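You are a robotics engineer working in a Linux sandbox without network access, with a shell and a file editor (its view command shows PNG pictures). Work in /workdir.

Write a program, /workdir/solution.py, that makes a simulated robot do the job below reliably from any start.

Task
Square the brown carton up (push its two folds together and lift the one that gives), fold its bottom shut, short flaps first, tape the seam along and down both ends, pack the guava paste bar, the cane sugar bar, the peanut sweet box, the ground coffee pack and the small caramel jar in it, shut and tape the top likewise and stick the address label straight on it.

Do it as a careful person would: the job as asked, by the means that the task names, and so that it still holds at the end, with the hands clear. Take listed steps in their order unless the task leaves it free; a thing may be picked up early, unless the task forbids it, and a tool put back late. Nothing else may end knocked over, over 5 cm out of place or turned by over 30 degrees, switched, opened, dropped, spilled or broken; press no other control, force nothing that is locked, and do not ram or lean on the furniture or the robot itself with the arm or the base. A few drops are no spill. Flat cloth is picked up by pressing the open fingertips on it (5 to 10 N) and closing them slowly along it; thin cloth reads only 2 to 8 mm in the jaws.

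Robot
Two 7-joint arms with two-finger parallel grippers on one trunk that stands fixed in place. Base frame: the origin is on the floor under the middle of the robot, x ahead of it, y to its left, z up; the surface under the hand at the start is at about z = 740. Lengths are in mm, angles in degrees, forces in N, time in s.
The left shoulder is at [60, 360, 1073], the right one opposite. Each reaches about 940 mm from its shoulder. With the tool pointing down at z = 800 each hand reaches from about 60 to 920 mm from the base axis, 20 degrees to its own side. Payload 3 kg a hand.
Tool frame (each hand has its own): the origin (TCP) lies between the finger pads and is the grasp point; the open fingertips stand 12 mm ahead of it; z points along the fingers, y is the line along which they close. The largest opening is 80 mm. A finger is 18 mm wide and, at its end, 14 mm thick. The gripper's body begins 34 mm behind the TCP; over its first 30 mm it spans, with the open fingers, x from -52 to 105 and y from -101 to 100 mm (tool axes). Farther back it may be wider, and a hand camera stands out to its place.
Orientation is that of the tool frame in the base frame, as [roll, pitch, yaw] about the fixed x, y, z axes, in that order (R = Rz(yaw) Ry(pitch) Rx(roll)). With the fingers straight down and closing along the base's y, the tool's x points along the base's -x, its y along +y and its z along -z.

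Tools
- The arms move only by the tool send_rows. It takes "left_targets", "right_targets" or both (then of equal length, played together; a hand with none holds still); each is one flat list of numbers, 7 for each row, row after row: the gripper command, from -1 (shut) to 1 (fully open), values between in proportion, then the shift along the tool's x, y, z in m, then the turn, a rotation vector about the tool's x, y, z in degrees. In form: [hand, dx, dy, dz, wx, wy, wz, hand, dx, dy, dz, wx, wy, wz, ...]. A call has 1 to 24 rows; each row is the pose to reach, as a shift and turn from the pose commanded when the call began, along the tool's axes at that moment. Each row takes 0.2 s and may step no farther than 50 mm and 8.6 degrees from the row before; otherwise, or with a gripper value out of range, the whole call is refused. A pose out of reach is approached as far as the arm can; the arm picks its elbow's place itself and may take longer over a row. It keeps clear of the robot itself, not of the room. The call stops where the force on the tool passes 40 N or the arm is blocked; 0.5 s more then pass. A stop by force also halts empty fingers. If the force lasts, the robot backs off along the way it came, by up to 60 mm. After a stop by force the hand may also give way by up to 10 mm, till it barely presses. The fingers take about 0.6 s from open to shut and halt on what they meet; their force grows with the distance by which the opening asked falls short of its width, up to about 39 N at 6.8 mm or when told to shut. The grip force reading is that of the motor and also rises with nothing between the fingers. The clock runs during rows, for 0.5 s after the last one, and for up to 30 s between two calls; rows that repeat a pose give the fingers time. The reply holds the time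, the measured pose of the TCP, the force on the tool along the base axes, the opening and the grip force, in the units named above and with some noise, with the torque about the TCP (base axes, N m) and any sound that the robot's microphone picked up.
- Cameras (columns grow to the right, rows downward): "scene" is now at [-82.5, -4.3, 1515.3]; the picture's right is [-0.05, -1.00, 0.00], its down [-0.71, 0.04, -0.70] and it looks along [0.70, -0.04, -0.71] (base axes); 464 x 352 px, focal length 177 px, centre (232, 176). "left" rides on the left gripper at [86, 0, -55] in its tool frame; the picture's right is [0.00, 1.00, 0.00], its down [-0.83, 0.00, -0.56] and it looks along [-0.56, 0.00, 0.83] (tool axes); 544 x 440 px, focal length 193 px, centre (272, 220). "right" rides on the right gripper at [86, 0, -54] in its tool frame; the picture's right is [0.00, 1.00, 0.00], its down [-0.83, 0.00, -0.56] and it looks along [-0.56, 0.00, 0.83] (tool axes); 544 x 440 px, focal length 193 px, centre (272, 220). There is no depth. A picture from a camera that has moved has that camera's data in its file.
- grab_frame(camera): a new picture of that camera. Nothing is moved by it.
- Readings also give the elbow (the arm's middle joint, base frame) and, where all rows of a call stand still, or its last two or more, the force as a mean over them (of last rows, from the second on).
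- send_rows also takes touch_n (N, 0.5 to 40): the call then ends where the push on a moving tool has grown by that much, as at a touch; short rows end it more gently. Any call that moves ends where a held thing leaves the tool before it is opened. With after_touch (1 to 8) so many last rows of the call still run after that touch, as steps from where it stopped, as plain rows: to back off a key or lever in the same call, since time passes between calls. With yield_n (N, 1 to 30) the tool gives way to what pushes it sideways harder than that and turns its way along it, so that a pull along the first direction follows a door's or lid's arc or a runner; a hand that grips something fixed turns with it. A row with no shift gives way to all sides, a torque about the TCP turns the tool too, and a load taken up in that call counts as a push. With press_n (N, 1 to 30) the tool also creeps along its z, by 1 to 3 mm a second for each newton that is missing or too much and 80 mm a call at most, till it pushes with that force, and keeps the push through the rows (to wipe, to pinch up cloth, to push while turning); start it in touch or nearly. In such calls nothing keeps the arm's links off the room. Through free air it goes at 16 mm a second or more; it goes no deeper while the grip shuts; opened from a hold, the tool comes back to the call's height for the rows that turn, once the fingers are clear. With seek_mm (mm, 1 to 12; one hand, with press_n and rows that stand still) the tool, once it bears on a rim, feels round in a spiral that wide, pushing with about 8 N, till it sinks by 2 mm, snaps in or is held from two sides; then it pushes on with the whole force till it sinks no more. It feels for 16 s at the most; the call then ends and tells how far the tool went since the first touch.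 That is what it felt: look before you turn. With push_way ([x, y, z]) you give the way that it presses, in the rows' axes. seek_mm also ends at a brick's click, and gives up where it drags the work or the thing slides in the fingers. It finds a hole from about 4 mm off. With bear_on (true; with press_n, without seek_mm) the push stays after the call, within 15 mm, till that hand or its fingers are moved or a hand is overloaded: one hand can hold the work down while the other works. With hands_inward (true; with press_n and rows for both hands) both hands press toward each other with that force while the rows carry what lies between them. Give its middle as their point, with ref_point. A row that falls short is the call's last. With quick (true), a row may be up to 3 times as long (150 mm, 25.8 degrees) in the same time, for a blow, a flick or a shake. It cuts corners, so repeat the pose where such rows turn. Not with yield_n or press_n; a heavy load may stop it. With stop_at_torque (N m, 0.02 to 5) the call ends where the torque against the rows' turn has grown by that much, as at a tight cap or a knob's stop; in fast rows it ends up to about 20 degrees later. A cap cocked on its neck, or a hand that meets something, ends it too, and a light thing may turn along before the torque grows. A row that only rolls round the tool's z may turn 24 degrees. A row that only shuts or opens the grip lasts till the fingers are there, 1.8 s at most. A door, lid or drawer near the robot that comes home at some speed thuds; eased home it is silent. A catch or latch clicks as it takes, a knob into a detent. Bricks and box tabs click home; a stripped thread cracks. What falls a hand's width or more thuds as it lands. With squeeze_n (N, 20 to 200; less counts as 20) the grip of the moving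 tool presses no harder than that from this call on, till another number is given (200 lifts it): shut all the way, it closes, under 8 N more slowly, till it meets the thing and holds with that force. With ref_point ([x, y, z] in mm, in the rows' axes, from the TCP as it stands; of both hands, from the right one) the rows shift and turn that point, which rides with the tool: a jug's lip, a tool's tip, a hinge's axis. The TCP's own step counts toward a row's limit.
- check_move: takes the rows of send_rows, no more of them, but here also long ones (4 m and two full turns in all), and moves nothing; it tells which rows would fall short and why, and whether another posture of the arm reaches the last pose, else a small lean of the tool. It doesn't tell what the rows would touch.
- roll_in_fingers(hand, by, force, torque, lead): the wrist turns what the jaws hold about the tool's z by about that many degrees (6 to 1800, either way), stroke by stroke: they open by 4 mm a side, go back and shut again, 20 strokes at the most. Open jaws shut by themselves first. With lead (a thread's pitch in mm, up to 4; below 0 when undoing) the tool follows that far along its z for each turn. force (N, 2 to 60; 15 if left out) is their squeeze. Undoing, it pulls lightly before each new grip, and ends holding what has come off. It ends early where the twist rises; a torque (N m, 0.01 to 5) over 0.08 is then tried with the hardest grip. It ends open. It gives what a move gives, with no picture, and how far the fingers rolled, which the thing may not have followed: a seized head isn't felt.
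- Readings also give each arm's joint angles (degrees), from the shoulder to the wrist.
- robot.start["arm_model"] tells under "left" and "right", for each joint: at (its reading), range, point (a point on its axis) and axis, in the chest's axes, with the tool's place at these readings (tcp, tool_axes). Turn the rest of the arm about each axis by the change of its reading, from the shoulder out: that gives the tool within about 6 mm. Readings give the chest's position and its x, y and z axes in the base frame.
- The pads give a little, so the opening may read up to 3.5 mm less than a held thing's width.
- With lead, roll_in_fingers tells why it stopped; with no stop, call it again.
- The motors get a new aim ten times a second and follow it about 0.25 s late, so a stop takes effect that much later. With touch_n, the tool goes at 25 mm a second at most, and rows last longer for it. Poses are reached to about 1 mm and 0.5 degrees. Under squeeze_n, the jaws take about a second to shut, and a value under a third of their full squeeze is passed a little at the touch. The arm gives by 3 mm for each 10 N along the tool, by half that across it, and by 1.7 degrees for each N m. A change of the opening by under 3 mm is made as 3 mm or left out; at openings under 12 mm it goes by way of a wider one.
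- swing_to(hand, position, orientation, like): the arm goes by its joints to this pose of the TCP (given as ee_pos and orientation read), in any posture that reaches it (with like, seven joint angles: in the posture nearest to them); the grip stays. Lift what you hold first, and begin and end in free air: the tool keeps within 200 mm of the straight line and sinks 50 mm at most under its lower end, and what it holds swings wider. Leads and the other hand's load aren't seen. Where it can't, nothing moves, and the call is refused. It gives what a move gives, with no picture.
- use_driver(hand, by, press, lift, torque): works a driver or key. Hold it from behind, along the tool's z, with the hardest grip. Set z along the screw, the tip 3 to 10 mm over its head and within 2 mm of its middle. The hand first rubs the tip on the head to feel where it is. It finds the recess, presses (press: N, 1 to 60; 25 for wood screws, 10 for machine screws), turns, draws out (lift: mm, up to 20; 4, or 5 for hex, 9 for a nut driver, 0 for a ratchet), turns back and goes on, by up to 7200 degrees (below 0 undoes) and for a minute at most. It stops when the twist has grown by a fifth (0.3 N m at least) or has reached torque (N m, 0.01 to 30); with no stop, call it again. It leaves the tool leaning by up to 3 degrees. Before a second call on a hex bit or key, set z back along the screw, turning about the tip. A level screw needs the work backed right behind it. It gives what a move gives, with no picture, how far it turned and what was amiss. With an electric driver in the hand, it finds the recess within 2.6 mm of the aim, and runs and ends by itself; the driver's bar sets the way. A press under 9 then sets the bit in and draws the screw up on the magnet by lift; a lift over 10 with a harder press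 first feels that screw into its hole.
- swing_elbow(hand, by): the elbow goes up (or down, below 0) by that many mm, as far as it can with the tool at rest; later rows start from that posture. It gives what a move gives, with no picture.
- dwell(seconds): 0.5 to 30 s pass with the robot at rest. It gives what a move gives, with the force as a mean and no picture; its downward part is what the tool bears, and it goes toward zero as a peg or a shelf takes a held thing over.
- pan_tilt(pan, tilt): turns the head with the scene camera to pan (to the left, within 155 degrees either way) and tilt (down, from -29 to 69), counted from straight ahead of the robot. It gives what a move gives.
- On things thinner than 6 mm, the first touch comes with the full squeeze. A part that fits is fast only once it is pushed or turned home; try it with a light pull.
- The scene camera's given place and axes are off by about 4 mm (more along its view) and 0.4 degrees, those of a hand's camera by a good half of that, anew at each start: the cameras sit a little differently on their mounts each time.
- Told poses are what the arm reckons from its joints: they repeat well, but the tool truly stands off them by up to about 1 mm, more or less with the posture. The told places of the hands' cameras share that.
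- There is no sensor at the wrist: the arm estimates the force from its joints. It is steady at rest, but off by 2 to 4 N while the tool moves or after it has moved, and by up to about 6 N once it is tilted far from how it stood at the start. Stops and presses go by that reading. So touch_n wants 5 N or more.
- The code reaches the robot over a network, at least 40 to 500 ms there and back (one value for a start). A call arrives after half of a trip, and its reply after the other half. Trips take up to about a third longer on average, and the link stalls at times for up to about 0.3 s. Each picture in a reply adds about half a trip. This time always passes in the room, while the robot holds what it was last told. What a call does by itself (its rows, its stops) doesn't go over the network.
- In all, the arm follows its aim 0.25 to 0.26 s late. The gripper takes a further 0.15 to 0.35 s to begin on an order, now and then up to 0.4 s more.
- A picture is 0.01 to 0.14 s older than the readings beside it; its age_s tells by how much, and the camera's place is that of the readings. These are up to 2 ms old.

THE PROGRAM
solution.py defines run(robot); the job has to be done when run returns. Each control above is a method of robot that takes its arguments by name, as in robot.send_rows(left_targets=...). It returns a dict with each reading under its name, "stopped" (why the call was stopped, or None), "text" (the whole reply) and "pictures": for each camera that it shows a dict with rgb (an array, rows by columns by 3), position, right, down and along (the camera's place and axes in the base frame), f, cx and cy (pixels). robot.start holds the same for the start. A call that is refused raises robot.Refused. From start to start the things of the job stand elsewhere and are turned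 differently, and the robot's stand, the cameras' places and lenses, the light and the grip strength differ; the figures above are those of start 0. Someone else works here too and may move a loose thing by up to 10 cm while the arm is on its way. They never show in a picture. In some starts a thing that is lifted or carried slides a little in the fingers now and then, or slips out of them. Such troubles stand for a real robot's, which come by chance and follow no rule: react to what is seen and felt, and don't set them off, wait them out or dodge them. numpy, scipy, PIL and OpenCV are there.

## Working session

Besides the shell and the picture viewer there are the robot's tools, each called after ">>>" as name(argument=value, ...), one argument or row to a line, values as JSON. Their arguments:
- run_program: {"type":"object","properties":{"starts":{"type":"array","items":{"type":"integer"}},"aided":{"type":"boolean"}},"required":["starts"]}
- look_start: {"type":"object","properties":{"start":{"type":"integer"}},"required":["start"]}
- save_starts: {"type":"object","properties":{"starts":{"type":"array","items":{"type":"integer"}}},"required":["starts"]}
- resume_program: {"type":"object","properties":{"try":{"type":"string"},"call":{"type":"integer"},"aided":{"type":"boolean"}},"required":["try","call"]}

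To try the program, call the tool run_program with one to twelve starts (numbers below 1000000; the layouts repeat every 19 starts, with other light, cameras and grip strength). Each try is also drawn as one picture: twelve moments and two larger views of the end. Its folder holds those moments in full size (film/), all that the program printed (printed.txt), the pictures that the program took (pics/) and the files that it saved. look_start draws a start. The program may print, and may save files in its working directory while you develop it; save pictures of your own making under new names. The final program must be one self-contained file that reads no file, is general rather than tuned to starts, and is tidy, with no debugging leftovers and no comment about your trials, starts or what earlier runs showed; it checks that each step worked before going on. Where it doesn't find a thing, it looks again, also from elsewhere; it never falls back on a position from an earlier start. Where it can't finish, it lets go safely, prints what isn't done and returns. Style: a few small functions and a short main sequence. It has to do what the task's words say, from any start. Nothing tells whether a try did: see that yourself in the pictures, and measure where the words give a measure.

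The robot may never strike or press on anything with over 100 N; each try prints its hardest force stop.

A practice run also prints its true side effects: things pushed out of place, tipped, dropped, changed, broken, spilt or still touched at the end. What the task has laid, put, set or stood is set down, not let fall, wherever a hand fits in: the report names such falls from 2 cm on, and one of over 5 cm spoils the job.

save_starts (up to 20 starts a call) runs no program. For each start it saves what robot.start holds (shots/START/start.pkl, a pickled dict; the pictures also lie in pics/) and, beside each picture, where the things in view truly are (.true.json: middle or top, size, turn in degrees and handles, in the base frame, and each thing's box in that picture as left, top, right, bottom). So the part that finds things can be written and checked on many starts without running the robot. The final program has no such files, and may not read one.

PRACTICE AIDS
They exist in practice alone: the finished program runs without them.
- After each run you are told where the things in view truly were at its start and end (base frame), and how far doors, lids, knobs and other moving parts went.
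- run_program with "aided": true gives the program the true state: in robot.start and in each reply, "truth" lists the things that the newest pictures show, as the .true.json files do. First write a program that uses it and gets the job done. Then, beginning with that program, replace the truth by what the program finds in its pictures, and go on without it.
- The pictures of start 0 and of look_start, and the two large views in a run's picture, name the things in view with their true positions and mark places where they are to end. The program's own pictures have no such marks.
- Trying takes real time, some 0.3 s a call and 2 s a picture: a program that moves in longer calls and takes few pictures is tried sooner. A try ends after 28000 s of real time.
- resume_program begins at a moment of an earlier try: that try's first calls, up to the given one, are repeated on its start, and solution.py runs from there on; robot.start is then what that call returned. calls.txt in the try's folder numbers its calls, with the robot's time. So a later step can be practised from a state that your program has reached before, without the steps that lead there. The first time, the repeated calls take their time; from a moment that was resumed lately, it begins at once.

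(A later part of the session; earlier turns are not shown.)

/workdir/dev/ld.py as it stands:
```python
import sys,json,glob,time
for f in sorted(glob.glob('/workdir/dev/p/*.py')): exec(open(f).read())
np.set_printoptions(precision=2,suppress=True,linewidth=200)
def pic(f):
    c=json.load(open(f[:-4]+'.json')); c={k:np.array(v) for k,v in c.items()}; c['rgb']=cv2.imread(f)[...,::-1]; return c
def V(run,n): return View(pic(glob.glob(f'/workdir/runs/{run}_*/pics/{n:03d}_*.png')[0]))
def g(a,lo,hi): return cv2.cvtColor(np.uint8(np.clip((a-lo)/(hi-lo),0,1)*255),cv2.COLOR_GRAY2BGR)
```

```bash
cd /workdir/dev; cat p/i_*.py p/j_*.py p/k_*.py; cat dbg.py bld.py lg.sh ed.py
```

```text
# ---------------------------------------------------------------- packing

# The flattest bars lie at the ends, where the short flaps dip in as they are folded.
Slot = namedtuple("Slot", "u w z pitches roll facing")
SLOTS = {GUAVA: Slot(64, -14, -52, (10,), -28, 1), CANE: Slot(-64, -14, -54, (10,), 28, 1),
         PEANUT: Slot(0, 27, -66, (31,), 0, 1), COFFEE: Slot(0, 27, -28, (26, 18, 38), 0, 1),
         JAR: Slot(0, -51, -41, (31,), 0, -1)}
ANY_STYLE = [(twist + half, pitch, roll) for roll in (0, 10, -10, 20, -20) for twist in (0, 15, -15, 30, -30)
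             for pitch in (26, 10, 38) for half in (0, 180)]


def goods_grasp(name, thing, twist, pitch, roll=0):
    _, width, height = GOODS[name]
    opening = min(80, width + (28 if twist % 180 and name != JAR else 20))
    return thing.at(0, 0, height - (pitch > 12) * 4), down(heading(thing.yaw + twist), pitch, roll), opening


def best_grasp(bench, name, thing, styles):
    """The twist, pitch and roll with which to take a thing, and the room that this leaves."""
    def clearance(style):
        return bench.grasp_room("left", goods_grasp(name, thing, *style), bench.around(name))

    style = roomiest(styles, clearance, 4)
    return style, clearance(style)


def packing_styles(name):
    return [(twist, pitch) for pitch in SLOTS[name].pitches for twist in range(0, 360, 20 if name == JAR else 180)]


def lift_goods(bench, name, style):
    bench.take("left", bench.approach("left", name, lambda thing: goods_grasp(name, thing, *style)), GOODS[name][1])
    bench.shift("left", 40 * Z, step=12)


def set_down(bench, name, p):
    bench.move(left=(p + 60 * Z,))
    bench.lower("left", p)
    bench.grip("left", GOODS[name][1] + 10)
    bench.shift("left", 200 * Z)


def work_clearance(bench):
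    """A function that tells how far blocks keep from where the carton is going to be worked on."""
    area = skin(block((610, work_spot(bench, "upright")["y"] + 140, TABLE), (280, 200, 10)), 20)
    if bench.carton.stance != "lying":
        return partial(gap, area)
    flat = flat_spot(bench.obstacles(*GOODS))
    return lambda blocks: min(gap(area, blocks), flat_clearance(flat, blocks) - 9)


def bring_into_the_open(bench, name, neighbours_too=True):
    """Take a thing in whatever way it can be taken, and put it where the hand has room."""
    thing, from_work = bench.things[name], work_clearance(bench)
    style, free = best_grasp(bench, name, thing, ANY_STYLE)
    others = [other for other in GOODS if other != name and other in bench.things]
    if free < 0 and others and neighbours_too:
        bring_into_the_open(bench, min(others, key=lambda other: thing.distance(bench.things[other])), False)
        style, _ = best_grasp(bench, name, thing, ANY_STYLE)

    def clearance(spot):
        body, = replace(spot, shape=bar(*GOODS[name])).blocks()
        free = min(gap(skin(body), bench.obstacles(name)) - 15, from_work([body]) - 10)
        if free < 0:
            return free - 50
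        return min(free, *(best_grasp(bench, name, spot, [(0, pitch)])[1] for pitch in (style[1], SLOTS[name].pitches[0])))

    spots = [replace(thing, x=x, y=y, yaw=yaw) for x, y, yaw in product(range(600, 790, 30), range(250, 620, 30), (0, 90))]
    spot = roomiest(sorted(spots, key=thing.distance), clearance, 12)
    lift_goods(bench, name, style)
    p, R, _ = goods_grasp(name, spot, 0, style[1])
    bench.shift("left", 50 * Z)
    bench.carry("left", p + 90 * Z, R)
    set_down(bench, name, p)
    bench.find(name)


def make_room(bench):
    from_work = work_clearance(bench)
    for name in sorted(GOODS, key=lambda name: -bench.things[name].y):
        if from_work(replace(bench.things[name], shape=SOLID[name]).blocks()) < 0:
            bring_into_the_open(bench, name)


def pack(bench, name):
    carton, slot = bench.carton, SLOTS[name]
    bench.find(name)
    if best_grasp(bench, name, bench.things[name], packing_styles(name))[1] < 1:
        bring_into_the_open(bench, name)
    style, _ = best_grasp(bench, name, bench.things[name], packing_styles(name))
    lift_goods(bench, name, style)
    p, R = carton.at(slot.u, slot.w, slot.z), down(slot.facing * carton.w, style[1], slot.facing * slot.roll)
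    bench.move(left=lifted(bench.aim["left"]))
    bench.swing("left", vec(640, carton.y + 280, 1000), down(Y))
    bench.move(left=(vec(*p[:2], 990), R))
    set_down(bench, name, p)
    del bench.things[name]
# ---------------------------------------------------------------- the label

def along_label(way, slope, aside):
    """Pointing along a level direction and down by slope, one finger above the other, the wrist swung aside."""
    c, s = cs(slope)
    return frame(c * way - s * Z, np.cross(Z, way)) @ turn(Y, aside)


def take_label(bench):
    """Pinch the end that overhangs the feeder and peel the label off. Gives how far the wrist is aside."""
    bench.find(LABEL)
    label = bench.things[LABEL]
    aside = np.interp(label.yaw - bearing(label.at(0, 0, 0) - SHOULDERS["right"]), (-10, 46), (48, 16))
    p, R, opening = bench.approach("right", LABEL, lambda label: (
        label.at(-49, 0, 86), along_label(heading(label.yaw), 40, aside), 30), [-25, 20, 0, 115, 80, 55, -14])
    back = -37 * heading(bench.things[LABEL].yaw)
    bench.move(right=[(p + back + 60 * Z, R), (p + back,)])
    bench.move(right=(p,), step=8)
    bench.grip("right", 0)
    bench.shift("right", 27 * Z, step=6)
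    bench.move(right=[(p + 0.2 * back + 77 * Z,), (p + back + 140 * Z,)], step=9)
    return aside


def lay_label(bench, aside):
    """Touch down the label's free end, lay it about that end and draw the fingers out."""
    carton = bench.carton
    R, end = along_label(carton.u, 55, aside), carton.at(57, -42, 1)

    def held(slope, length):
        c, s = cs(slope)
        return end + length * (s * Z - c * carton.u), R

    bench.shift("right", 100 * Z)
    bench.swing("right", vec(640, -300, 1080), down(-Y))
    bench.swing("right", *raised(held(64, 120), 90), [-5, 17, 38, 120, -100, 22, -120])
    bench.move(right=held(64, 120), step=10)
    bench.move(right=[held(63, 110), held(45, 110), held(30, 108), held(19, 106)], step=6)
    bench.grip("right", 16)
    p = bench.aim["right"][0]
    bench.move(right=[(p - 20 * carton.u + 3 * Z,), (p - 50 * carton.u + 13 * Z,)], step=4)
    bench.shift("right", 100 * Z - 30 * carton.u, step=10)


def press_label_on(bench):
    """Dab it all over, since rubbing would drag the carton along."""
    carton = bench.carton
    R = down(-carton.u)
    bench.swing("right", carton.at(48, -42, 140), R)
    for opening, first in ((10, 47), (44, -47)):
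        for u in np.linspace(first, -first, 6):
            bench.move(right=[(carton.at(u, -42, 24), R, opening)] * 2)
            bench.press("right", 8, -Z, rows=7)
            bench.shift("right", 12 * Z)
    bench.shift("right", 120 * Z)


def check_label(bench):
    carton = bench.carton
    bench.swing("right", carton.at(0, -42, 200) - 40 * X, down(-X))
    x, y, z = carton.at(0, -42, 2)
    label, share = fit_thing(bench.view("right"), LABEL, Thing(x, y, carton.yaw, [PAPER._replace(middle=(z - TABLE) * Z)]))
    require(share > 0.85, "the label is not on the carton")
    require(abs(label.yaw - carton.yaw) < 6, "the label is not straight")


def stick_label(bench):
    lay_label(bench, take_label(bench))
    press_label_on(bench)
    check_label(bench)


# ---------------------------------------------------------------- the job

def survey(bench):
    bench.park()
    bench.find_flat_carton()
    bench.find(GUN, LABEL)
    bench.find(*GOODS)


def let_go(bench):
    """Put what a hand still holds back where it was taken, and bring both hands up and away."""
    for hand in SIDES:
        p, R = bench.pose(hand)
        bench.aim[hand] = (p, R, bench.aim[hand][2])
        holds = bench.aim[hand][2] == 0 and bench.width(hand) > 15
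        if not holds:
            bench.grip(hand, max(bench.aim[hand][2], 30))
        top = p - 40 * unit((p - SHOULDERS[hand]) * (1, 1, 0)) * (p[2] > 900)
        with suppress(Failed):
            bench.move(**{hand: (vec(*top[:2], np.clip(p[2] + 100, 1050, max(1200, p[2]))),)}, step=15)
        if holds:
            p, R, opening = bench.taken
            bench.carry(hand, vec(*p[:2], 1080), R)
            bench.move(**{hand: (p + 30 * Z,)})
            bench.lower(hand, p)
            bench.grip(hand, opening)
            bench.shift(hand, 230 * Z)
        bench.park(hand)


def attempt(bench, title, step):
    """Do a step, and after trouble look at the carton afresh and do it again. True once it is done."""
    for tries in range(5):
        try:
            if tries:
                let_go(bench)
                if bench.carton and bench.carton.stance != "lying":
                    bench.measure_carton()
            step(bench)
            return True
        except (Failed, bench.robot.Refused) as trouble:
            print(f"Trouble at '{title}': {trouble}")
    return False


STEPS = [("find the things", survey), ("make room", make_room),
         ("square the carton up", square_up), ("stand it bottom up", stand_up),
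         ("spread the long bottom flaps", spread_long_flaps), ("fold the short bottom flaps", shut_short_flaps),
         ("fold the long bottom flaps", shut_long_flaps), ("tape the bottom", tape_shut),
         ("turn the carton over", turn_over), ("set it straight", move_to_work_spot),
         ("spread the long top flaps", spread_long_flaps), ("spread the short top flaps", spread_short_flaps),
         *((f"pack the {name}", partial(pack, name=name)) for name in SLOTS),
         ("fold the short top flaps", shut_short_flaps), ("fold the long top flaps", shut_long_flaps),
         ("tape the top", tape_shut), ("stick the label on", stick_label), ("put the gun back", return_gun),
         ("clear the hands", Bench.park)]


def run(robot):
    bench = Bench(robot)
    for number, (title, step) in enumerate(STEPS):
        if not attempt(bench, title, step):
            print("Not done: " + "; ".join(title for title, _ in STEPS[number:-1]))
            attempt(bench, "let go", let_go)
            return




# ================================================================ dev only
import time, traceback, pickle, json
np.set_printoptions(precision=0, suppress=True, linewidth=200)
_log = open('log.txt', 'w'); _truth = {}; _n = [0]
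def log(*a): print(*a, file=_log, flush=True)
def _i(v): return '[' + ' '.join('%d' % round(x) for x in v) + ']'
def _note(r):
    for t in r.get('truth', []): _truth[t['name']] = t
def _angles():
    o = []
    for n, t in sorted(_truth.items()):
        if 'now' in t and 'back wall' not in n and 'right wall' not in n and abs(t['now']) > .6: o.append(''.join(w[0] for w in n.split()[2:]) + '=%d' % round(t['now']))
    return ' '.join(o)
_call = Arms.call
def call(self, tool, hands, **a):
    who = [f.name for f in traceback.extract_stack()[:-1] if f.name not in ('_run_code','_run_module_as_main','run_path','_run_module_code','call','play','move','shift','<genexpr>','run','<module>','wrapped','attempt')][-2:]
    try: return _call(self, tool, hands, **a)
    finally:
        l = self.last; _note(l)
        extra = [x[:110] for x in l['text'].split('\n') if any(w in x for w in ('stopped in', 'out of reach', 'leant', 'heard'))]
        log(f"  {_n[0]} t{l['t']:.0f} {'>'.join(who)}", *[f"{h[0]}{_i(l[h+'_ee_pos'])} F{_i(l[h+'_force'])} w{l[h+'_width']:.1f}" + (f" q{_i(l[h+'_joint angles'])}" if tool != 'send_rows' else '') for h in hands or ['right']], *extra)
        if TRACE and any(w in TRACE for w in who):
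            _note(self.robot.grab_frame(camera='scene')); t=_truth.get('brown carton inside'); log('      TR', _i(t['top']), t['yaw'], 'tilt', t.get('tilt'), _angles())
Arms.call = call
_views = []
def view(self, hand):
    r = self.robot.grab_frame(camera=hand); _note(r); v = View(r['pictures'][hand]); v.n = _n[0]; v.hand = hand; return v
Bench.view = view
_fit = fit
def fit(views, colour, thing, **strides):
    t0 = time.time(); out, share = _fit(views, colour, thing, **strides); ims = []
    for v in views:
        im = np.ascontiguousarray(v.picture['rgb'][..., ::-1]).copy()
        m = outline(im.shape[:2], [v.project(corners(b)) for b in out.blocks()])
        cv2.drawContours(im, cv2.findContours(m, cv2.RETR_LIST, cv2.CHAIN_APPROX_NONE)[0], -1, (0, 255, 0), 1); ims.append(im[:330])
    if colour == 'card': pickle.dump(([{k: x for k, x in v.picture.items()} for v in views], thing.__dict__, out.__dict__, {k: t for k, t in _truth.items() if 'carton' in k}), open(f'fit{views[0].n:03d}.pkl', 'wb'))
    if colour == "card": cv2.imwrite(f'fit{views[0].n:03d}_{colour[:5]}.jpg', np.hstack(ims))
    if colour == 'card':
        msg = f"{out.stance} {out.x:.0f} {out.y:.0f} {out.yaw:.1f} c{out.corner:.0f} flaps {_i((out.near, out.far, out.left, out.right))}"
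        t = _truth.get('brown carton inside'); w = _truth.get('brown carton back wall')
        if t: msg += f" | true in {_i(t['top'])} yaw {t['yaw']} bw {_i(w['centre']) if w else ''} {_angles()}"
    else:
        msg = f"{out.x:.0f} {out.y:.0f} {out.yaw:.0f}"
        t = next((t for n, t in _truth.items() if colour in n and 'goal' not in n), None)
        if t:
            c = t['handles'][0] if colour == GUN else t['centre']; per = 360 if colour == GUN else 180
            dy = (out.yaw - t['yaw'] - 90 * (colour == LABEL) + per / 2) % per - per / 2
            msg += f" | err {out.x - c[0]:.1f} {out.y - c[1]:.1f} {dy * (colour != JAR):.1f} tilt {t['tilt']}"
    log(f"FIT {views[0].n} {colour[:8]} {share:.2f} {msg}")
    return out, share
Bench.fit = None
_plain = [(t, s) for t, s in STEPS]
def _wrap(i, title, step):
    def wrapped(bench):
        log(f"STEP {i} {title} n={_n[0]} t={bench.last['t']:.0f}")
        pickle.dump((_n[0], {k: (t.x, t.y, t.yaw) for k, t in bench.things.items()}, bench.carton and bench.carton.__dict__, bench.gun_place and (bench.gun_place.x, bench.gun_place.y, bench.gun_place.yaw)), open(f'state{i}.pkl', 'wb'))
        try: return step(bench)
        except Exception as e:
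            log('FAIL', i, title, type(e).__name__, str(e)[:200], '@', '>'.join(f.name for f in traceback.extract_tb(e.__traceback__)[1:]))
            for c in ('scene', 'left', 'right'): _note(bench.robot.grab_frame(camera=c))
            log('   ', _angles()); raise
    return wrapped
STEPS = [(t, _wrap(i, t, s)) for i, (t, s) in enumerate(_plain)][FIRST:LAST]
_init = Bench.__init__
def init(self, robot):
    class Counted:
        start, Refused = {**MODEL, **robot.start}, robot.Refused
        def __getattr__(_, name):
            def f(**a):
                _n[0] += 1; return getattr(robot, name)(**a)
            return f
    _init(self, Counted())
    if STATE:
        _n[0], things, carton, gun = STATE
        self.things = {k: Thing(*v, COLOURED[k]) for k, v in things.items()}
        self.carton = carton and Carton(**carton); self.gun_place = gun and Thing(*gun, COLOURED[GUN])
Bench.__init__ = init
_run = run
def run(robot):
    try: _run(robot)
    except (Failed, robot.Refused) as e: print('ended:', str(e)[:100])
def _tell(cls, name):
    f = getattr(cls, name)
    def g(self, *a):
        v = f(self, *a); log(f'FELT {name} {v:.1f}'); return v
    setattr(cls, name, g)
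_tell(Roller, 'feel_wall'); _tell(Roller, 'feel_top')
_taped = taped
def taped(*a):
    v = _taped(*a); log(f'FELT taped {v:.2f}'); return v
#!/usr/bin/env python3
# bld.py            -> final program;  bld.py dev [last] [run first]  -> with logging, steps first..last
import os,sys,glob,pickle,py_compile
src=''.join(open(f).read().rstrip('\n')+'\n\n\n' for f in sorted(glob.glob('/workdir/dev/p/*.py'))).rstrip('\n')+'\n'
a=sys.argv[1:]
if a:
    last=int(a[1]) if len(a)>1 else 99; first=0; state=None
    if len(a)>2:
        first=int(a[3]); d=(glob.glob('/workdir/runs/'+a[2].replace('_','_start')) if '_' in a[2] else glob.glob(f'/workdir/runs/{a[2]}_*'))[0]; state=pickle.load(open(f'{d}/state{first}.pkl','rb')); print('resume',d.split('/')[-1],'call',state[0])
    S=pickle.load(open('/workdir/shots/0/start.pkl','rb')); M={k:S[k] for k in ('arm_model','chest position')}
    src+=f'\nTRACE={os.environ.get("TRACE","").split()!r}\nMODEL={M!r}\nFIRST,LAST,STATE={first},{last+1},{state!r}\n'+open('/workdir/dev/dbg.py').read()
open('/workdir/solution.py','w').write(src); py_compile.compile('/workdir/solution.py',doraise=True); print('built',src.count('\n'),'lines')
#!/bin/bash
# lg.sh run_start [ctx] [width] [all]: failures with the calls before them; 'all' adds steps and fits
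D=$(ls -d /workdir/runs/${1/_/_start} 2>/dev/null || ls -d /workdir/runs/$1_*); echo $D
python3 - "$D" ${2:-3} ${3:-190} ${4:-} <<'P'
import sys,re
L=open(sys.argv[1]+'/log.txt').read().split('\n'); c=int(sys.argv[2]); keep=set(); n=0
for i,l in enumerate(L):
    if l.startswith('FAIL'):
        n+=1
        if n<3: keep|=set(range(i-c,i+2))
    if n<3 and re.search('out of reach|leant|force on the tool passed|blocked|thud|left the tool',l): keep.add(i)
    if len(sys.argv)>4 and l.startswith(('STEP','FIT')): keep.add(i)
for i in sorted(keep): print(L[i][:int(sys.argv[3])])
P
def sub(f,a,b):
    f='/workdir/dev/p/'+[x for x in __import__('os').listdir('/workdir/dev/p') if x.startswith(f)][0]
    s=open(f).read(); assert s.count(a)==1,(f,a[:60],s.count(a)); open(f,'w').write(s.replace(a,b))
def fn(f,name,new):
    "replace top-level def/class"
    import re
    f='/workdir/dev/p/'+[x for x in __import__('os').listdir('/workdir/dev/p') if x.startswith(f)][0]
    s=open(f).read(); m=re.search(r'^(def|class) '+name+r'\b.*?(?=^\S|\Z)',s,re.S|re.M); assert m,name
    open(f,'w').write(s[:m.start()]+(new.strip('\n')+'\n\n\n' if new else '')+s[m.end():])
```

```bash
cd /workdir/dev; cat unf.py; ls /workdir/runs | tail -12; grep -n -E "STEP 7|FELT|FAIL|heard|FIT .* card" /workdir/runs/107_start27/log.txt | cut -c1-170 | sed -n 1,60p
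```

```text
# unf.py run/fitNNN.pkl ... : unfolded top + end walls as seen by each camera
from ld import *
import pickle
rows=[]
for f in sys.argv[1:]:
    pics,_,c,_=pickle.load(open(glob.glob('/workdir/runs/'+f)[0],'rb')); c=Carton(**c); ims=[]
    s,w=np.meshgrid(np.arange(-215,215,.8),np.arange(95,-95,-.8))
    pts=c.at(0,0,2)+np.clip(s,-124,124)[...,None]*c.u+w[...,None]*c.w-np.maximum(abs(s)-124,0)[...,None]*Z
    for p in pics:
        v=View(p); im=cv2.remap(np.ascontiguousarray(p['rgb'][...,::-1]),np.float32(v.project(pts)),None,cv2.INTER_CUBIC)
        for k in (-174,-124,124,174): cv2.line(im,(int((k+215)/.8),0),(int((k+215)/.8),25),(0,255,0))
        ims.append(im)
    rows.append(np.hstack(ims))
cv2.imwrite('/tmp/u.png',np.vstack(rows))
105_start26
105_start8
106_start12
106_start14
106_start15
106_start21
106_start5
106_start8
107_start12
107_start24
107_start27
107_start33
4:FIT 3 card 0.98 lying 704 -5 14.8 c2 flaps [0 0 0 0] | true in [639 63 828] yaw -75.0 bw [727 -89 752] lw=2
14:FIT 7 card 0.98 lying 706 -6 14.8 c2 flaps [0 0 0 0] | true in [639 63 828] yaw -75.0 bw [727 -89 752] lw=2
21:FIT 15 card 0.99 lying 592 -47 0.6 c2 flaps [0 0 0 0] | true in [546 33 828] yaw -89.0 bw [592 -136 752] lw=2
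44:FIT 39 card 0.98 lying 594 -8 3.6 c70 flaps [0 0 0 0] | true in [546 17 828] yaw -86.0 bw [594 -41 904] bbf=2 lw=69
58:FIT 53 card 0.98 bottom up 614 -12 -44.7 c82 flaps [0 0 0 1] | true in [621 -22 921] yaw 135.0 bw [542 -63 876] bbf=-1 lw=81
66:FIT 61 card 0.92 bottom up 617 -10 -44.3 c84 flaps [-2 3 -48 -50] | true in [622 -21 921] yaw 136.0 bw [546 -66 876] bbf=-49 fbf=-50 lw=82
79:FIT 74 card 0.98 bottom up 617 -12 -44.1 c91 flaps [77 81 -49 -50] | true in [617 -14 921] yaw 137.0 bw [554 -75 876] bbf=-49 fbf=-49 lbf=68 lw=88 rbf=65
99:FIT 94 card 0.97 bottom up 615 -8 -43.4 c89 flaps [91 91 42 48] | true in [615 -11 921] yaw 137.0 bw [551 -71 876] bbf=49 btf=1 fbf=41 ftf=1 lbf=88 lw=88 rbf=89
100:STEP 7 tape the bottom n=95 t=209
118:  113 t255 feel_wall>go r[843 -226 956] F[-1 1 -5] w22.0 heard: rip stopped in row 9 (right hand): the force on the tool changed by as much as was asked; the commande
119:FELT feel_wall 142.0
120:  114 t257 tape_far_end>go r[848 -230 967] F[4 -3 -6] w22.0 heard: rip
125:  119 t269 tape_far_end>go r[716 -105 1135] F[0 -1 8] w22.0 heard: rip
127:FELT feel_top 8.3
128:  121 t274 along_top>rub r[645 -38 1134] F[2 -1 15] w22.0 heard: rip, rip
131:  124 t284 along_top>rub r[541 61 1128] F[-1 -1 1] w22.0 heard: rip, rip
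137:  130 t306 tape_seam_and_near_end>go r[386 206 951] F[-5 3 -4] w22.0 heard: snap, rip, rip, rip
140:  133 t314 tape_seam_and_near_end>go r[444 152 1048] F[-4 3 -4] w22.0 heard: snap
151:FIT 144 card 0.98 bottom up 623 -7 -42.6 c89 flaps [90 80 50 106] | true in [624 -12 921] yaw 137.0 bw [560 -71 876] bbf=90 fbf=90 ftf=1 lbf=90 lw=88 rbf=90
153:FELT taped 0.09
154:FAIL 7 tape the bottom Failed the seam is not taped @ tape_shut>check_tape>require
164:FIT 159 card 0.97 bottom up 623 -7 -42.3 c89 flaps [90 81 50 106] | true in [624 -12 921] yaw 137.0 bw [560 -71 876] bbf=90 fbf=90 ftf=1 lbf=90 lw=88 rbf=90
165:STEP 7 tape the bottom n=160 t=373
186:  181 t421 feel_wall>go r[857 -219 957] F[1 0 -5] w22.0 heard: rip stopped in row 9 (right hand): the force on the tool changed by as much as was asked; the commanded
187:FELT feel_wall 141.1
188:  182 t423 tape_far_end>go r[860 -224 966] F[4 -4 -7] w22.0 heard: rip
189:  183 t427 tape_far_end>go r[800 -168 1101] F[-2 0 -7] w22.0 heard: rip
195:FELT feel_top 2.1
196:  189 t440 along_top>rub r[655 -36 1129] F[1 -2 6] w22.0 heard: rip, rip
199:  192 t449 along_top>rub r[552 59 1124] F[-1 -1 1] w22.0 heard: rip, rip
205:  198 t469 tape_seam_and_near_end>go r[398 197 949] F[-7 6 -4] w22.0 heard: snap, rip, rip, rip
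208:  201 t476 tape_seam_and_near_end>go r[455 145 1043] F[-5 4 -5] w22.0 heard: snap
219:FIT 212 card 0.98 bottom up 632 -10 -41.5 c89 flaps [90 82 49 87] | true in [633 -13 921] yaw 138.0 bw [570 -74 876] bbf=90 fbf=90 ftf=1 lbf=90 lw=88 rbf=90
221:FELT taped 0.09
222:FAIL 7 tape the bottom Failed the seam is not taped @ tape_shut>check_tape>require
232:FIT 227 card 0.98 bottom up 632 -9 -41.9 c89 flaps [90 82 49 87] | true in [633 -13 921] yaw 138.0 bw [570 -74 876] bbf=90 fbf=90 ftf=1 lbf=90 lw=88 rbf=90
233:STEP 7 tape the bottom n=228 t=534
251:  246 t580 feel_wall>go r[862 -214 955] F[-1 0 -5] w22.0 heard: rip stopped in row 10 (right hand): the force on the tool changed by as much as was asked; the command
252:FELT feel_wall 134.5
253:  247 t581 tape_far_end>go r[863 -218 970] F[0 0 -3] w22.0 heard: rip
260:FELT feel_top 0.5
261:  254 t598 along_top>rub r[665 -38 1128] F[1 -1 6] w22.0 heard: rip, rip
264:  257 t607 along_top>rub r[556 60 1124] F[-2 0 0] w22.0 heard: rip, rip
270:  263 t628 tape_seam_and_near_end>go r[402 195 950] F[-6 6 -3] w22.0 heard: rip, rip, rip
274:  267 t636 tape_seam_and_near_end>go r[460 143 1043] F[-7 5 -4] w22.0 heard: snap
275:  268 t639 tape_seam_and_near_end>go r[419 181 1016] F[-1 0 -5] w22.0 heard: rip
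278:  271 t650 tape_shut>tape_seam_and_near_end r[542 71 1028] F[0 0 -4] w22.0 heard: snap
285:FIT 278 card 0.98 bottom up 638 -7 -38.5 c90 flaps [90 90 49 106] | true in [639 -11 921] yaw 141.0 bw [580 -75 876] bbf=90 fbf=90 ftf=1 lbf=90 lw=88 rbf=90
287:FELT taped 0.35
288:FAIL 7 tape the bottom Failed the seam is not taped @ tape_shut>check_tape>require
298:FIT 293 card 0.98 bottom up 638 -7 -38.5 c90 flaps [90 90 50 106] | true in [639 -11 921] yaw 141.0 bw [580 -75 876] bbf=90 fbf=90 ftf=1 lbf=90 lw=88 rbf=90
299:STEP 7 tape the bottom n=294 t=694
317:  312 t740 feel_wall>go r[886 -205 956] F[-1 2 -5] w22.0 heard: rip stopped in row 8 (right hand): the force on the tool changed by as much as was asked; the commande
318:FELT feel_wall 142.7
319:  313 t742 tape_far_end>go r[888 -210 968] F[5 -2 -5] w22.0 heard: rip
325:  319 t756 feel_top>press r[747 -96 1131] F[0 0 5] w22.0 heard: rip
326:FELT feel_top 3.5
327:  320 t759 along_top>rub r[672 -33 1131] F[2 -2 6] w22.0 heard: rip, rip
330:  323 t768 along_top>rub r[563 53 1127] F[-1 0 0] w22.0 heard: rip, rip
331:  324 t774 tape_seam_and_near_end>go r[396 185 1006] F[0 1 -3] w22.0 heard: rip
```

```bash
cd /workdir/dev; python3 unf.py 107_start27/fit144.pkl 107_start27/fit212.pkl 107_start27/fit278.pkl; ls /workdir/runs/107_start27/pics | tr '\n' ' ' | cut -c1-900; cat ld.py
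```

```text
000_left.json 000_left.png 000_right.json 000_right.png 000_scene.json 000_scene.png 003_left.json 003_left.png 004_right.json 004_right.png 005_right.json 005_right.png 007_left.json 007_left.png 008_left.json 008_left.png 009_right.json 009_right.png 018_left.json 018_left.png 019_right.json 019_right.png 051_left.json 051_left.png 052_right.json 052_right.png 070_left.json 070_left.png 071_right.json 071_right.png 080_left.json 080_left.png 081_right.json 081_right.png 096_left.json 096_left.png 097_right.json 097_right.png 120_left.json 120_left.png 121_right.json 121_right.png 124_right.json 124_right.png 128_right.json 128_right.png 178_left.json 178_left.png 179_right.json 179_right.png 182_left.json 182_left.png 183_scene.json 183_scene.png 184_left.json 184_left.png 185_right.json 185_right.png 195_left.json 195_left.png 196_right.json 196_right.png 199_right.json 199_right.png 
import sys,json,glob,time
for f in sorted(glob.glob('/workdir/dev/p/*.py')): exec(open(f).read())
np.set_printoptions(precision=2,suppress=True,linewidth=200)
def pic(f):
    c=json.load(open(f[:-4]+'.json')); c={k:np.array(v) for k,v in c.items()}; c['rgb']=cv2.imread(f)[...,::-1]; return c
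def V(run,n): return View(pic(glob.glob(f'/workdir/runs/{run}_*/pics/{n:03d}_*.png')[0]))
def g(a,lo,hi): return cv2.cvtColor(np.uint8(np.clip((a-lo)/(hi-lo),0,1)*255),cv2.COLOR_GRAY2BGR)
```

View /tmp/u.png

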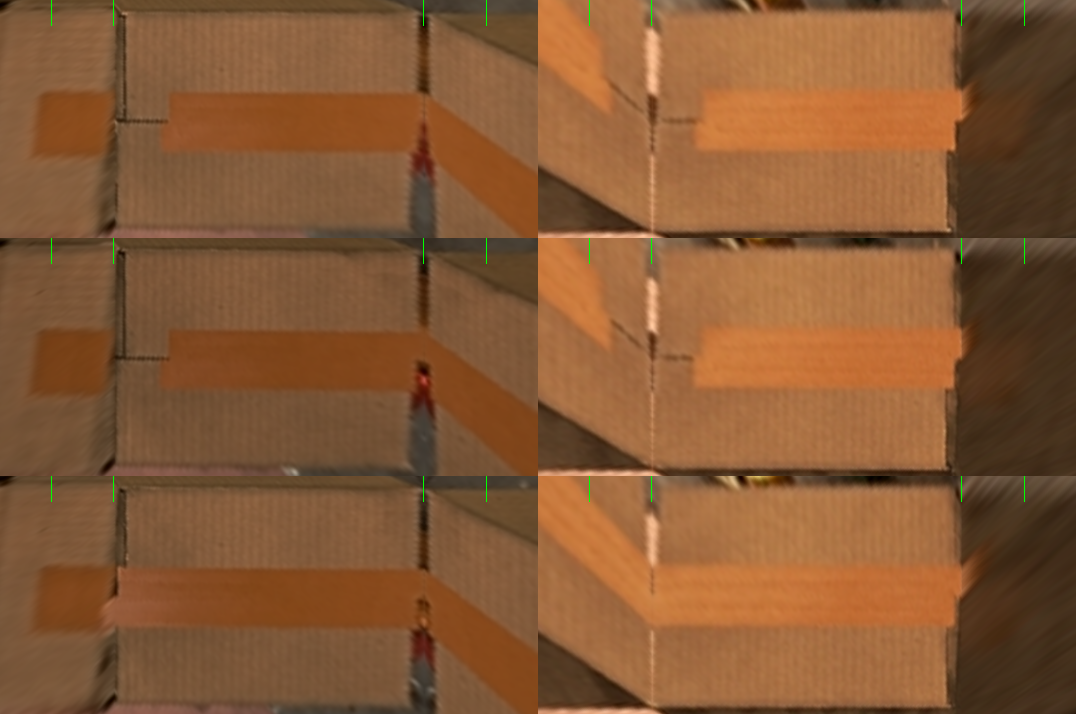

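```bash
cd /workdir/dev; sed -n '112,142p;258,279p' /workdir/runs/107_start27/log.txt | cut -c1-150; for s in 24 33 12; do echo $s; grep -E "FELT|heard: .*snap|along_top" /workdir/runs/107_start$s/log.txt | cut -c1-110 | head -24; done
```

```text
  107 t240 tape_shut>tape_far_end r[780 -267 1130] F[0 0 -7] w22.0
  108 t243 tape_far_end>swing r[869 -248 1049] F[-2 3 -4] w22.0 q[-37 62 58 73 36 46 -40]
  109 t245 tape_far_end>hold_flaps l[563 40 1001] F[-1 0 3] w80.0
  110 t248 tape_far_end>hold_flaps l[565 39 951] F[-3 -1 12] w79.5
  111 t250 hold_flaps>press l[566 39 942] F[-2 2 24] w79.2
  112 t252 tape_far_end>go r[863 -242 956] F[0 0 -4] w22.0
  113 t255 feel_wall>go r[843 -226 956] F[-1 1 -5] w22.0 heard: rip stopped in row 9 (right hand): the force on the tool changed by as much as was ask
FELT feel_wall 142.0
  114 t257 tape_far_end>go r[848 -230 967] F[4 -3 -6] w22.0 heard: rip
  115 t261 tape_far_end>go r[790 -174 1102] F[0 0 -5] w22.0
  116 t264 tape_far_end>elbow r[791 -173 1102] F[0 0 -5] w22.0 q[-53 84 90 99 -56 26 -2]
  117 t266 tape_far_end>go r[754 -139 1124] F[-1 0 -6] w22.0
  118 t267 tape_far_end>elbow r[753 -138 1124] F[0 1 -6] w22.0 q[-54 82 92 105 -80 26 10]
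  119 t269 tape_far_end>go r[716 -105 1135] F[0 -1 8] w22.0 heard: rip
  120 t271 feel_top>press r[716 -105 1135] F[0 -1 10] w22.0
FELT feel_top 8.3
  121 t274 along_top>rub r[645 -38 1134] F[2 -1 15] w22.0 heard: rip, rip
  122 t276 tape_seam_and_near_end>release_flaps l[564 40 965] F[0 1 1] w80.0
  123 t280 tape_seam_and_near_end>release_flaps l[619 392 1097] F[0 0 1] w80.0
  124 t284 along_top>rub r[541 61 1128] F[-1 -1 1] w22.0 heard: rip, rip
  125 t290 tape_seam_and_near_end>go r[387 206 1020] F[0 2 -5] w22.0
  126 t292 tape_seam_and_near_end>go r[375 217 989] F[-1 1 -4] w22.0
  127 t297 tape_seam_and_near_end>hold_flaps l[657 -13 1001] F[-2 -2 1] w80.0
  128 t299 tape_seam_and_near_end>hold_flaps l[658 -13 946] F[-2 -1 1] w80.0
  129 t302 hold_flaps>press l[657 -13 942] F[-4 2 24] w80.0
  130 t306 tape_seam_and_near_end>go r[386 206 951] F[-5 3 -4] w22.0 heard: snap, rip, rip, rip
  131 t312 tape_seam_and_near_end>go r[440 156 1048] F[0 1 -6] w22.0
  132 t313 tape_seam_and_near_end>go r[442 154 1048] F[-1 0 -6] w22.0
  133 t314 tape_seam_and_near_end>go r[444 152 1048] F[-4 3 -4] w22.0 heard: snap
  134 t318 tape_seam_and_near_end>go r[403 190 1023] F[0 0 -6] w22.0
  135 t320 tape_seam_and_near_end>release_flaps l[657 -14 965] F[0 -1 0] w80.0
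  252 t593 tape_far_end>go r[732 -97 1131] F[0 0 -5] w22.0
  253 t596 feel_top>press r[731 -98 1128] F[1 0 5] w22.0
FELT feel_top 0.5
  254 t598 along_top>rub r[665 -38 1128] F[1 -1 6] w22.0 heard: rip, rip
  255 t600 tape_seam_and_near_end>release_flaps l[580 38 967] F[-1 1 0] w80.0
  256 t604 tape_seam_and_near_end>release_flaps l[618 392 1097] F[-2 -1 1] w80.0
  257 t607 along_top>rub r[556 60 1124] F[-2 0 0] w22.0 heard: rip, rip
  258 t613 tape_seam_and_near_end>go r[402 200 1005] F[-1 0 -4] w22.0
  259 t614 tape_seam_and_near_end>go r[393 205 986] F[-2 0 -4] w22.0
  260 t618 tape_seam_and_near_end>hold_flaps l[678 -13 1002] F[-2 -1 3] w80.0
  261 t621 tape_seam_and_near_end>hold_flaps l[675 -14 946] F[-1 -1 3] w80.0
  262 t624 hold_flaps>press l[674 -14 942] F[-8 3 24] w80.0
  263 t628 tape_seam_and_near_end>go r[402 195 950] F[-6 6 -3] w22.0 heard: rip, rip, rip
  264 t633 tape_seam_and_near_end>go r[456 148 1042] F[-2 1 -6] w22.0
  265 t634 tape_seam_and_near_end>go r[458 146 1042] F[-1 1 -6] w22.0
  266 t635 tape_seam_and_near_end>go r[460 144 1043] F[-4 3 -6] w22.0
  267 t636 tape_seam_and_near_end>go r[460 143 1043] F[-7 5 -4] w22.0 heard: snap
  268 t639 tape_seam_and_near_end>go r[419 181 1016] F[-1 0 -5] w22.0 heard: rip
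  269 t641 tape_seam_and_near_end>release_flaps l[674 -13 965] F[-1 -1 1] w80.0
  270 t646 tape_seam_and_near_end>release_flaps l[619 390 1094] F[-1 0 2] w80.0
  271 t650 tape_shut>tape_seam_and_near_end r[542 71 1028] F[0 0 -4] w22.0 heard: snap
  272 t655 tape_shut>put_gun_down r[755 -339 801] F[0 -1 -5] w22.0
24
FELT feel_wall 131.1
FELT feel_top 2.9
  176 t359 along_top>rub r[663 -27 1130] F[-1 -4 5] w21.8 heard: rip, rip
  179 t368 along_top>rub r[553 76 1125] F[-4 -3 3] w21.8 heard: rip, rip
  188 t394 tape_seam_and_near_end>go r[458 165 1044] F[-6 4 -3] w21.8 heard: snap
FELT taped 0.35
FELT feel_wall 137.4
FELT feel_top 2.4
  241 t503 along_top>rub r[666 -20 1130] F[-2 -1 5] w21.8 heard: rip, rip
  244 t511 along_top>rub r[558 76 1126] F[-4 -2 3] w21.8 heard: rip, rip, rip
  253 t537 tape_seam_and_near_end>go r[459 161 1043] F[-7 2 -5] w21.8 heard: snap
FELT taped 0.35
FELT feel_wall 139.5
FELT feel_top 0.2
  306 t644 along_top>rub r[670 -19 1127] F[0 -1 6] w21.8 heard: rip, rip
  309 t653 along_top>rub r[563 70 1124] F[-2 -1 1] w21.8 heard: rip, rip
  317 t677 tape_seam_and_near_end>go r[461 153 1042] F[-5 2 -3] w22.2 heard: snap
FELT taped 0.35
FELT feel_wall 138.3
FELT feel_top -0.8
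  370 t785 along_top>rub r[676 -22 1126] F[0 -1 7] w21.8 heard: rip, rip
  373 t795 along_top>rub r[568 67 1123] F[-2 -2 1] w21.8 heard: rip, rip, rip
  381 t820 tape_seam_and_near_end>go r[465 149 1041] F[-6 0 -3] w21.8 heard: snap
FELT taped 0.35
33
FELT feel_wall 132.8
FELT feel_top -4.2
  208 t399 along_top>rub r[660 -22 1123] F[-2 -2 6] w22.0 heard: rip, rip
  211 t407 along_top>rub r[555 72 1122] F[-1 -1 3] w22.0 heard: rip, rip
  221 t433 tape_seam_and_near_end>go r[462 150 1038] F[-3 0 0] w23.6 heard: snap
FELT taped 0.35
FELT feel_wall 130.7
FELT feel_top -6.0
  274 t542 along_top>rub r[664 -25 1121] F[0 -2 6] w22.0 heard: rip
  277 t551 along_top>rub r[557 70 1120] F[-1 -2 3] w22.0 heard: rip, rip, rip
  287 t576 tape_seam_and_near_end>go r[466 149 1037] F[-3 2 1] w23.2 heard: snap
FELT taped 0.35
FELT feel_wall 131.7
FELT feel_top -4.7
  340 t684 along_top>rub r[667 -25 1123] F[-1 -2 4] w22.0 heard: rip, rip
  343 t692 along_top>rub r[559 68 1122] F[0 -1 3] w22.0 heard: rip, rip, rip
  353 t718 tape_seam_and_near_end>go r[467 147 1038] F[-4 3 1] w23.2 heard: snap
FELT taped 0.35
FELT feel_wall 131.5
FELT feel_top -4.6
  406 t824 along_top>rub r[670 -28 1122] F[0 -2 7] w22.0 heard: rip
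  409 t832 along_top>rub r[561 65 1121] F[-2 -2 7] w22.0 heard: rip, rip, rip
  419 t858 tape_seam_and_near_end>go r[468 144 1038] F[-3 3 1] w23.2 heard: snap
FELT taped 0.35
12
FELT feel_wall 135.2
FELT feel_top 1.1
  156 t311 along_top>rub r[671 -23 1123] F[6 -2 2] w32.9
  157 t313 tape_seam_and_near_end>release_flaps l[594 61 966] F[0 0 -2] w80.1 heard: snap
  159 t320 along_top>rub r[572 86 1066] F[1 1 -5] w22.0
```

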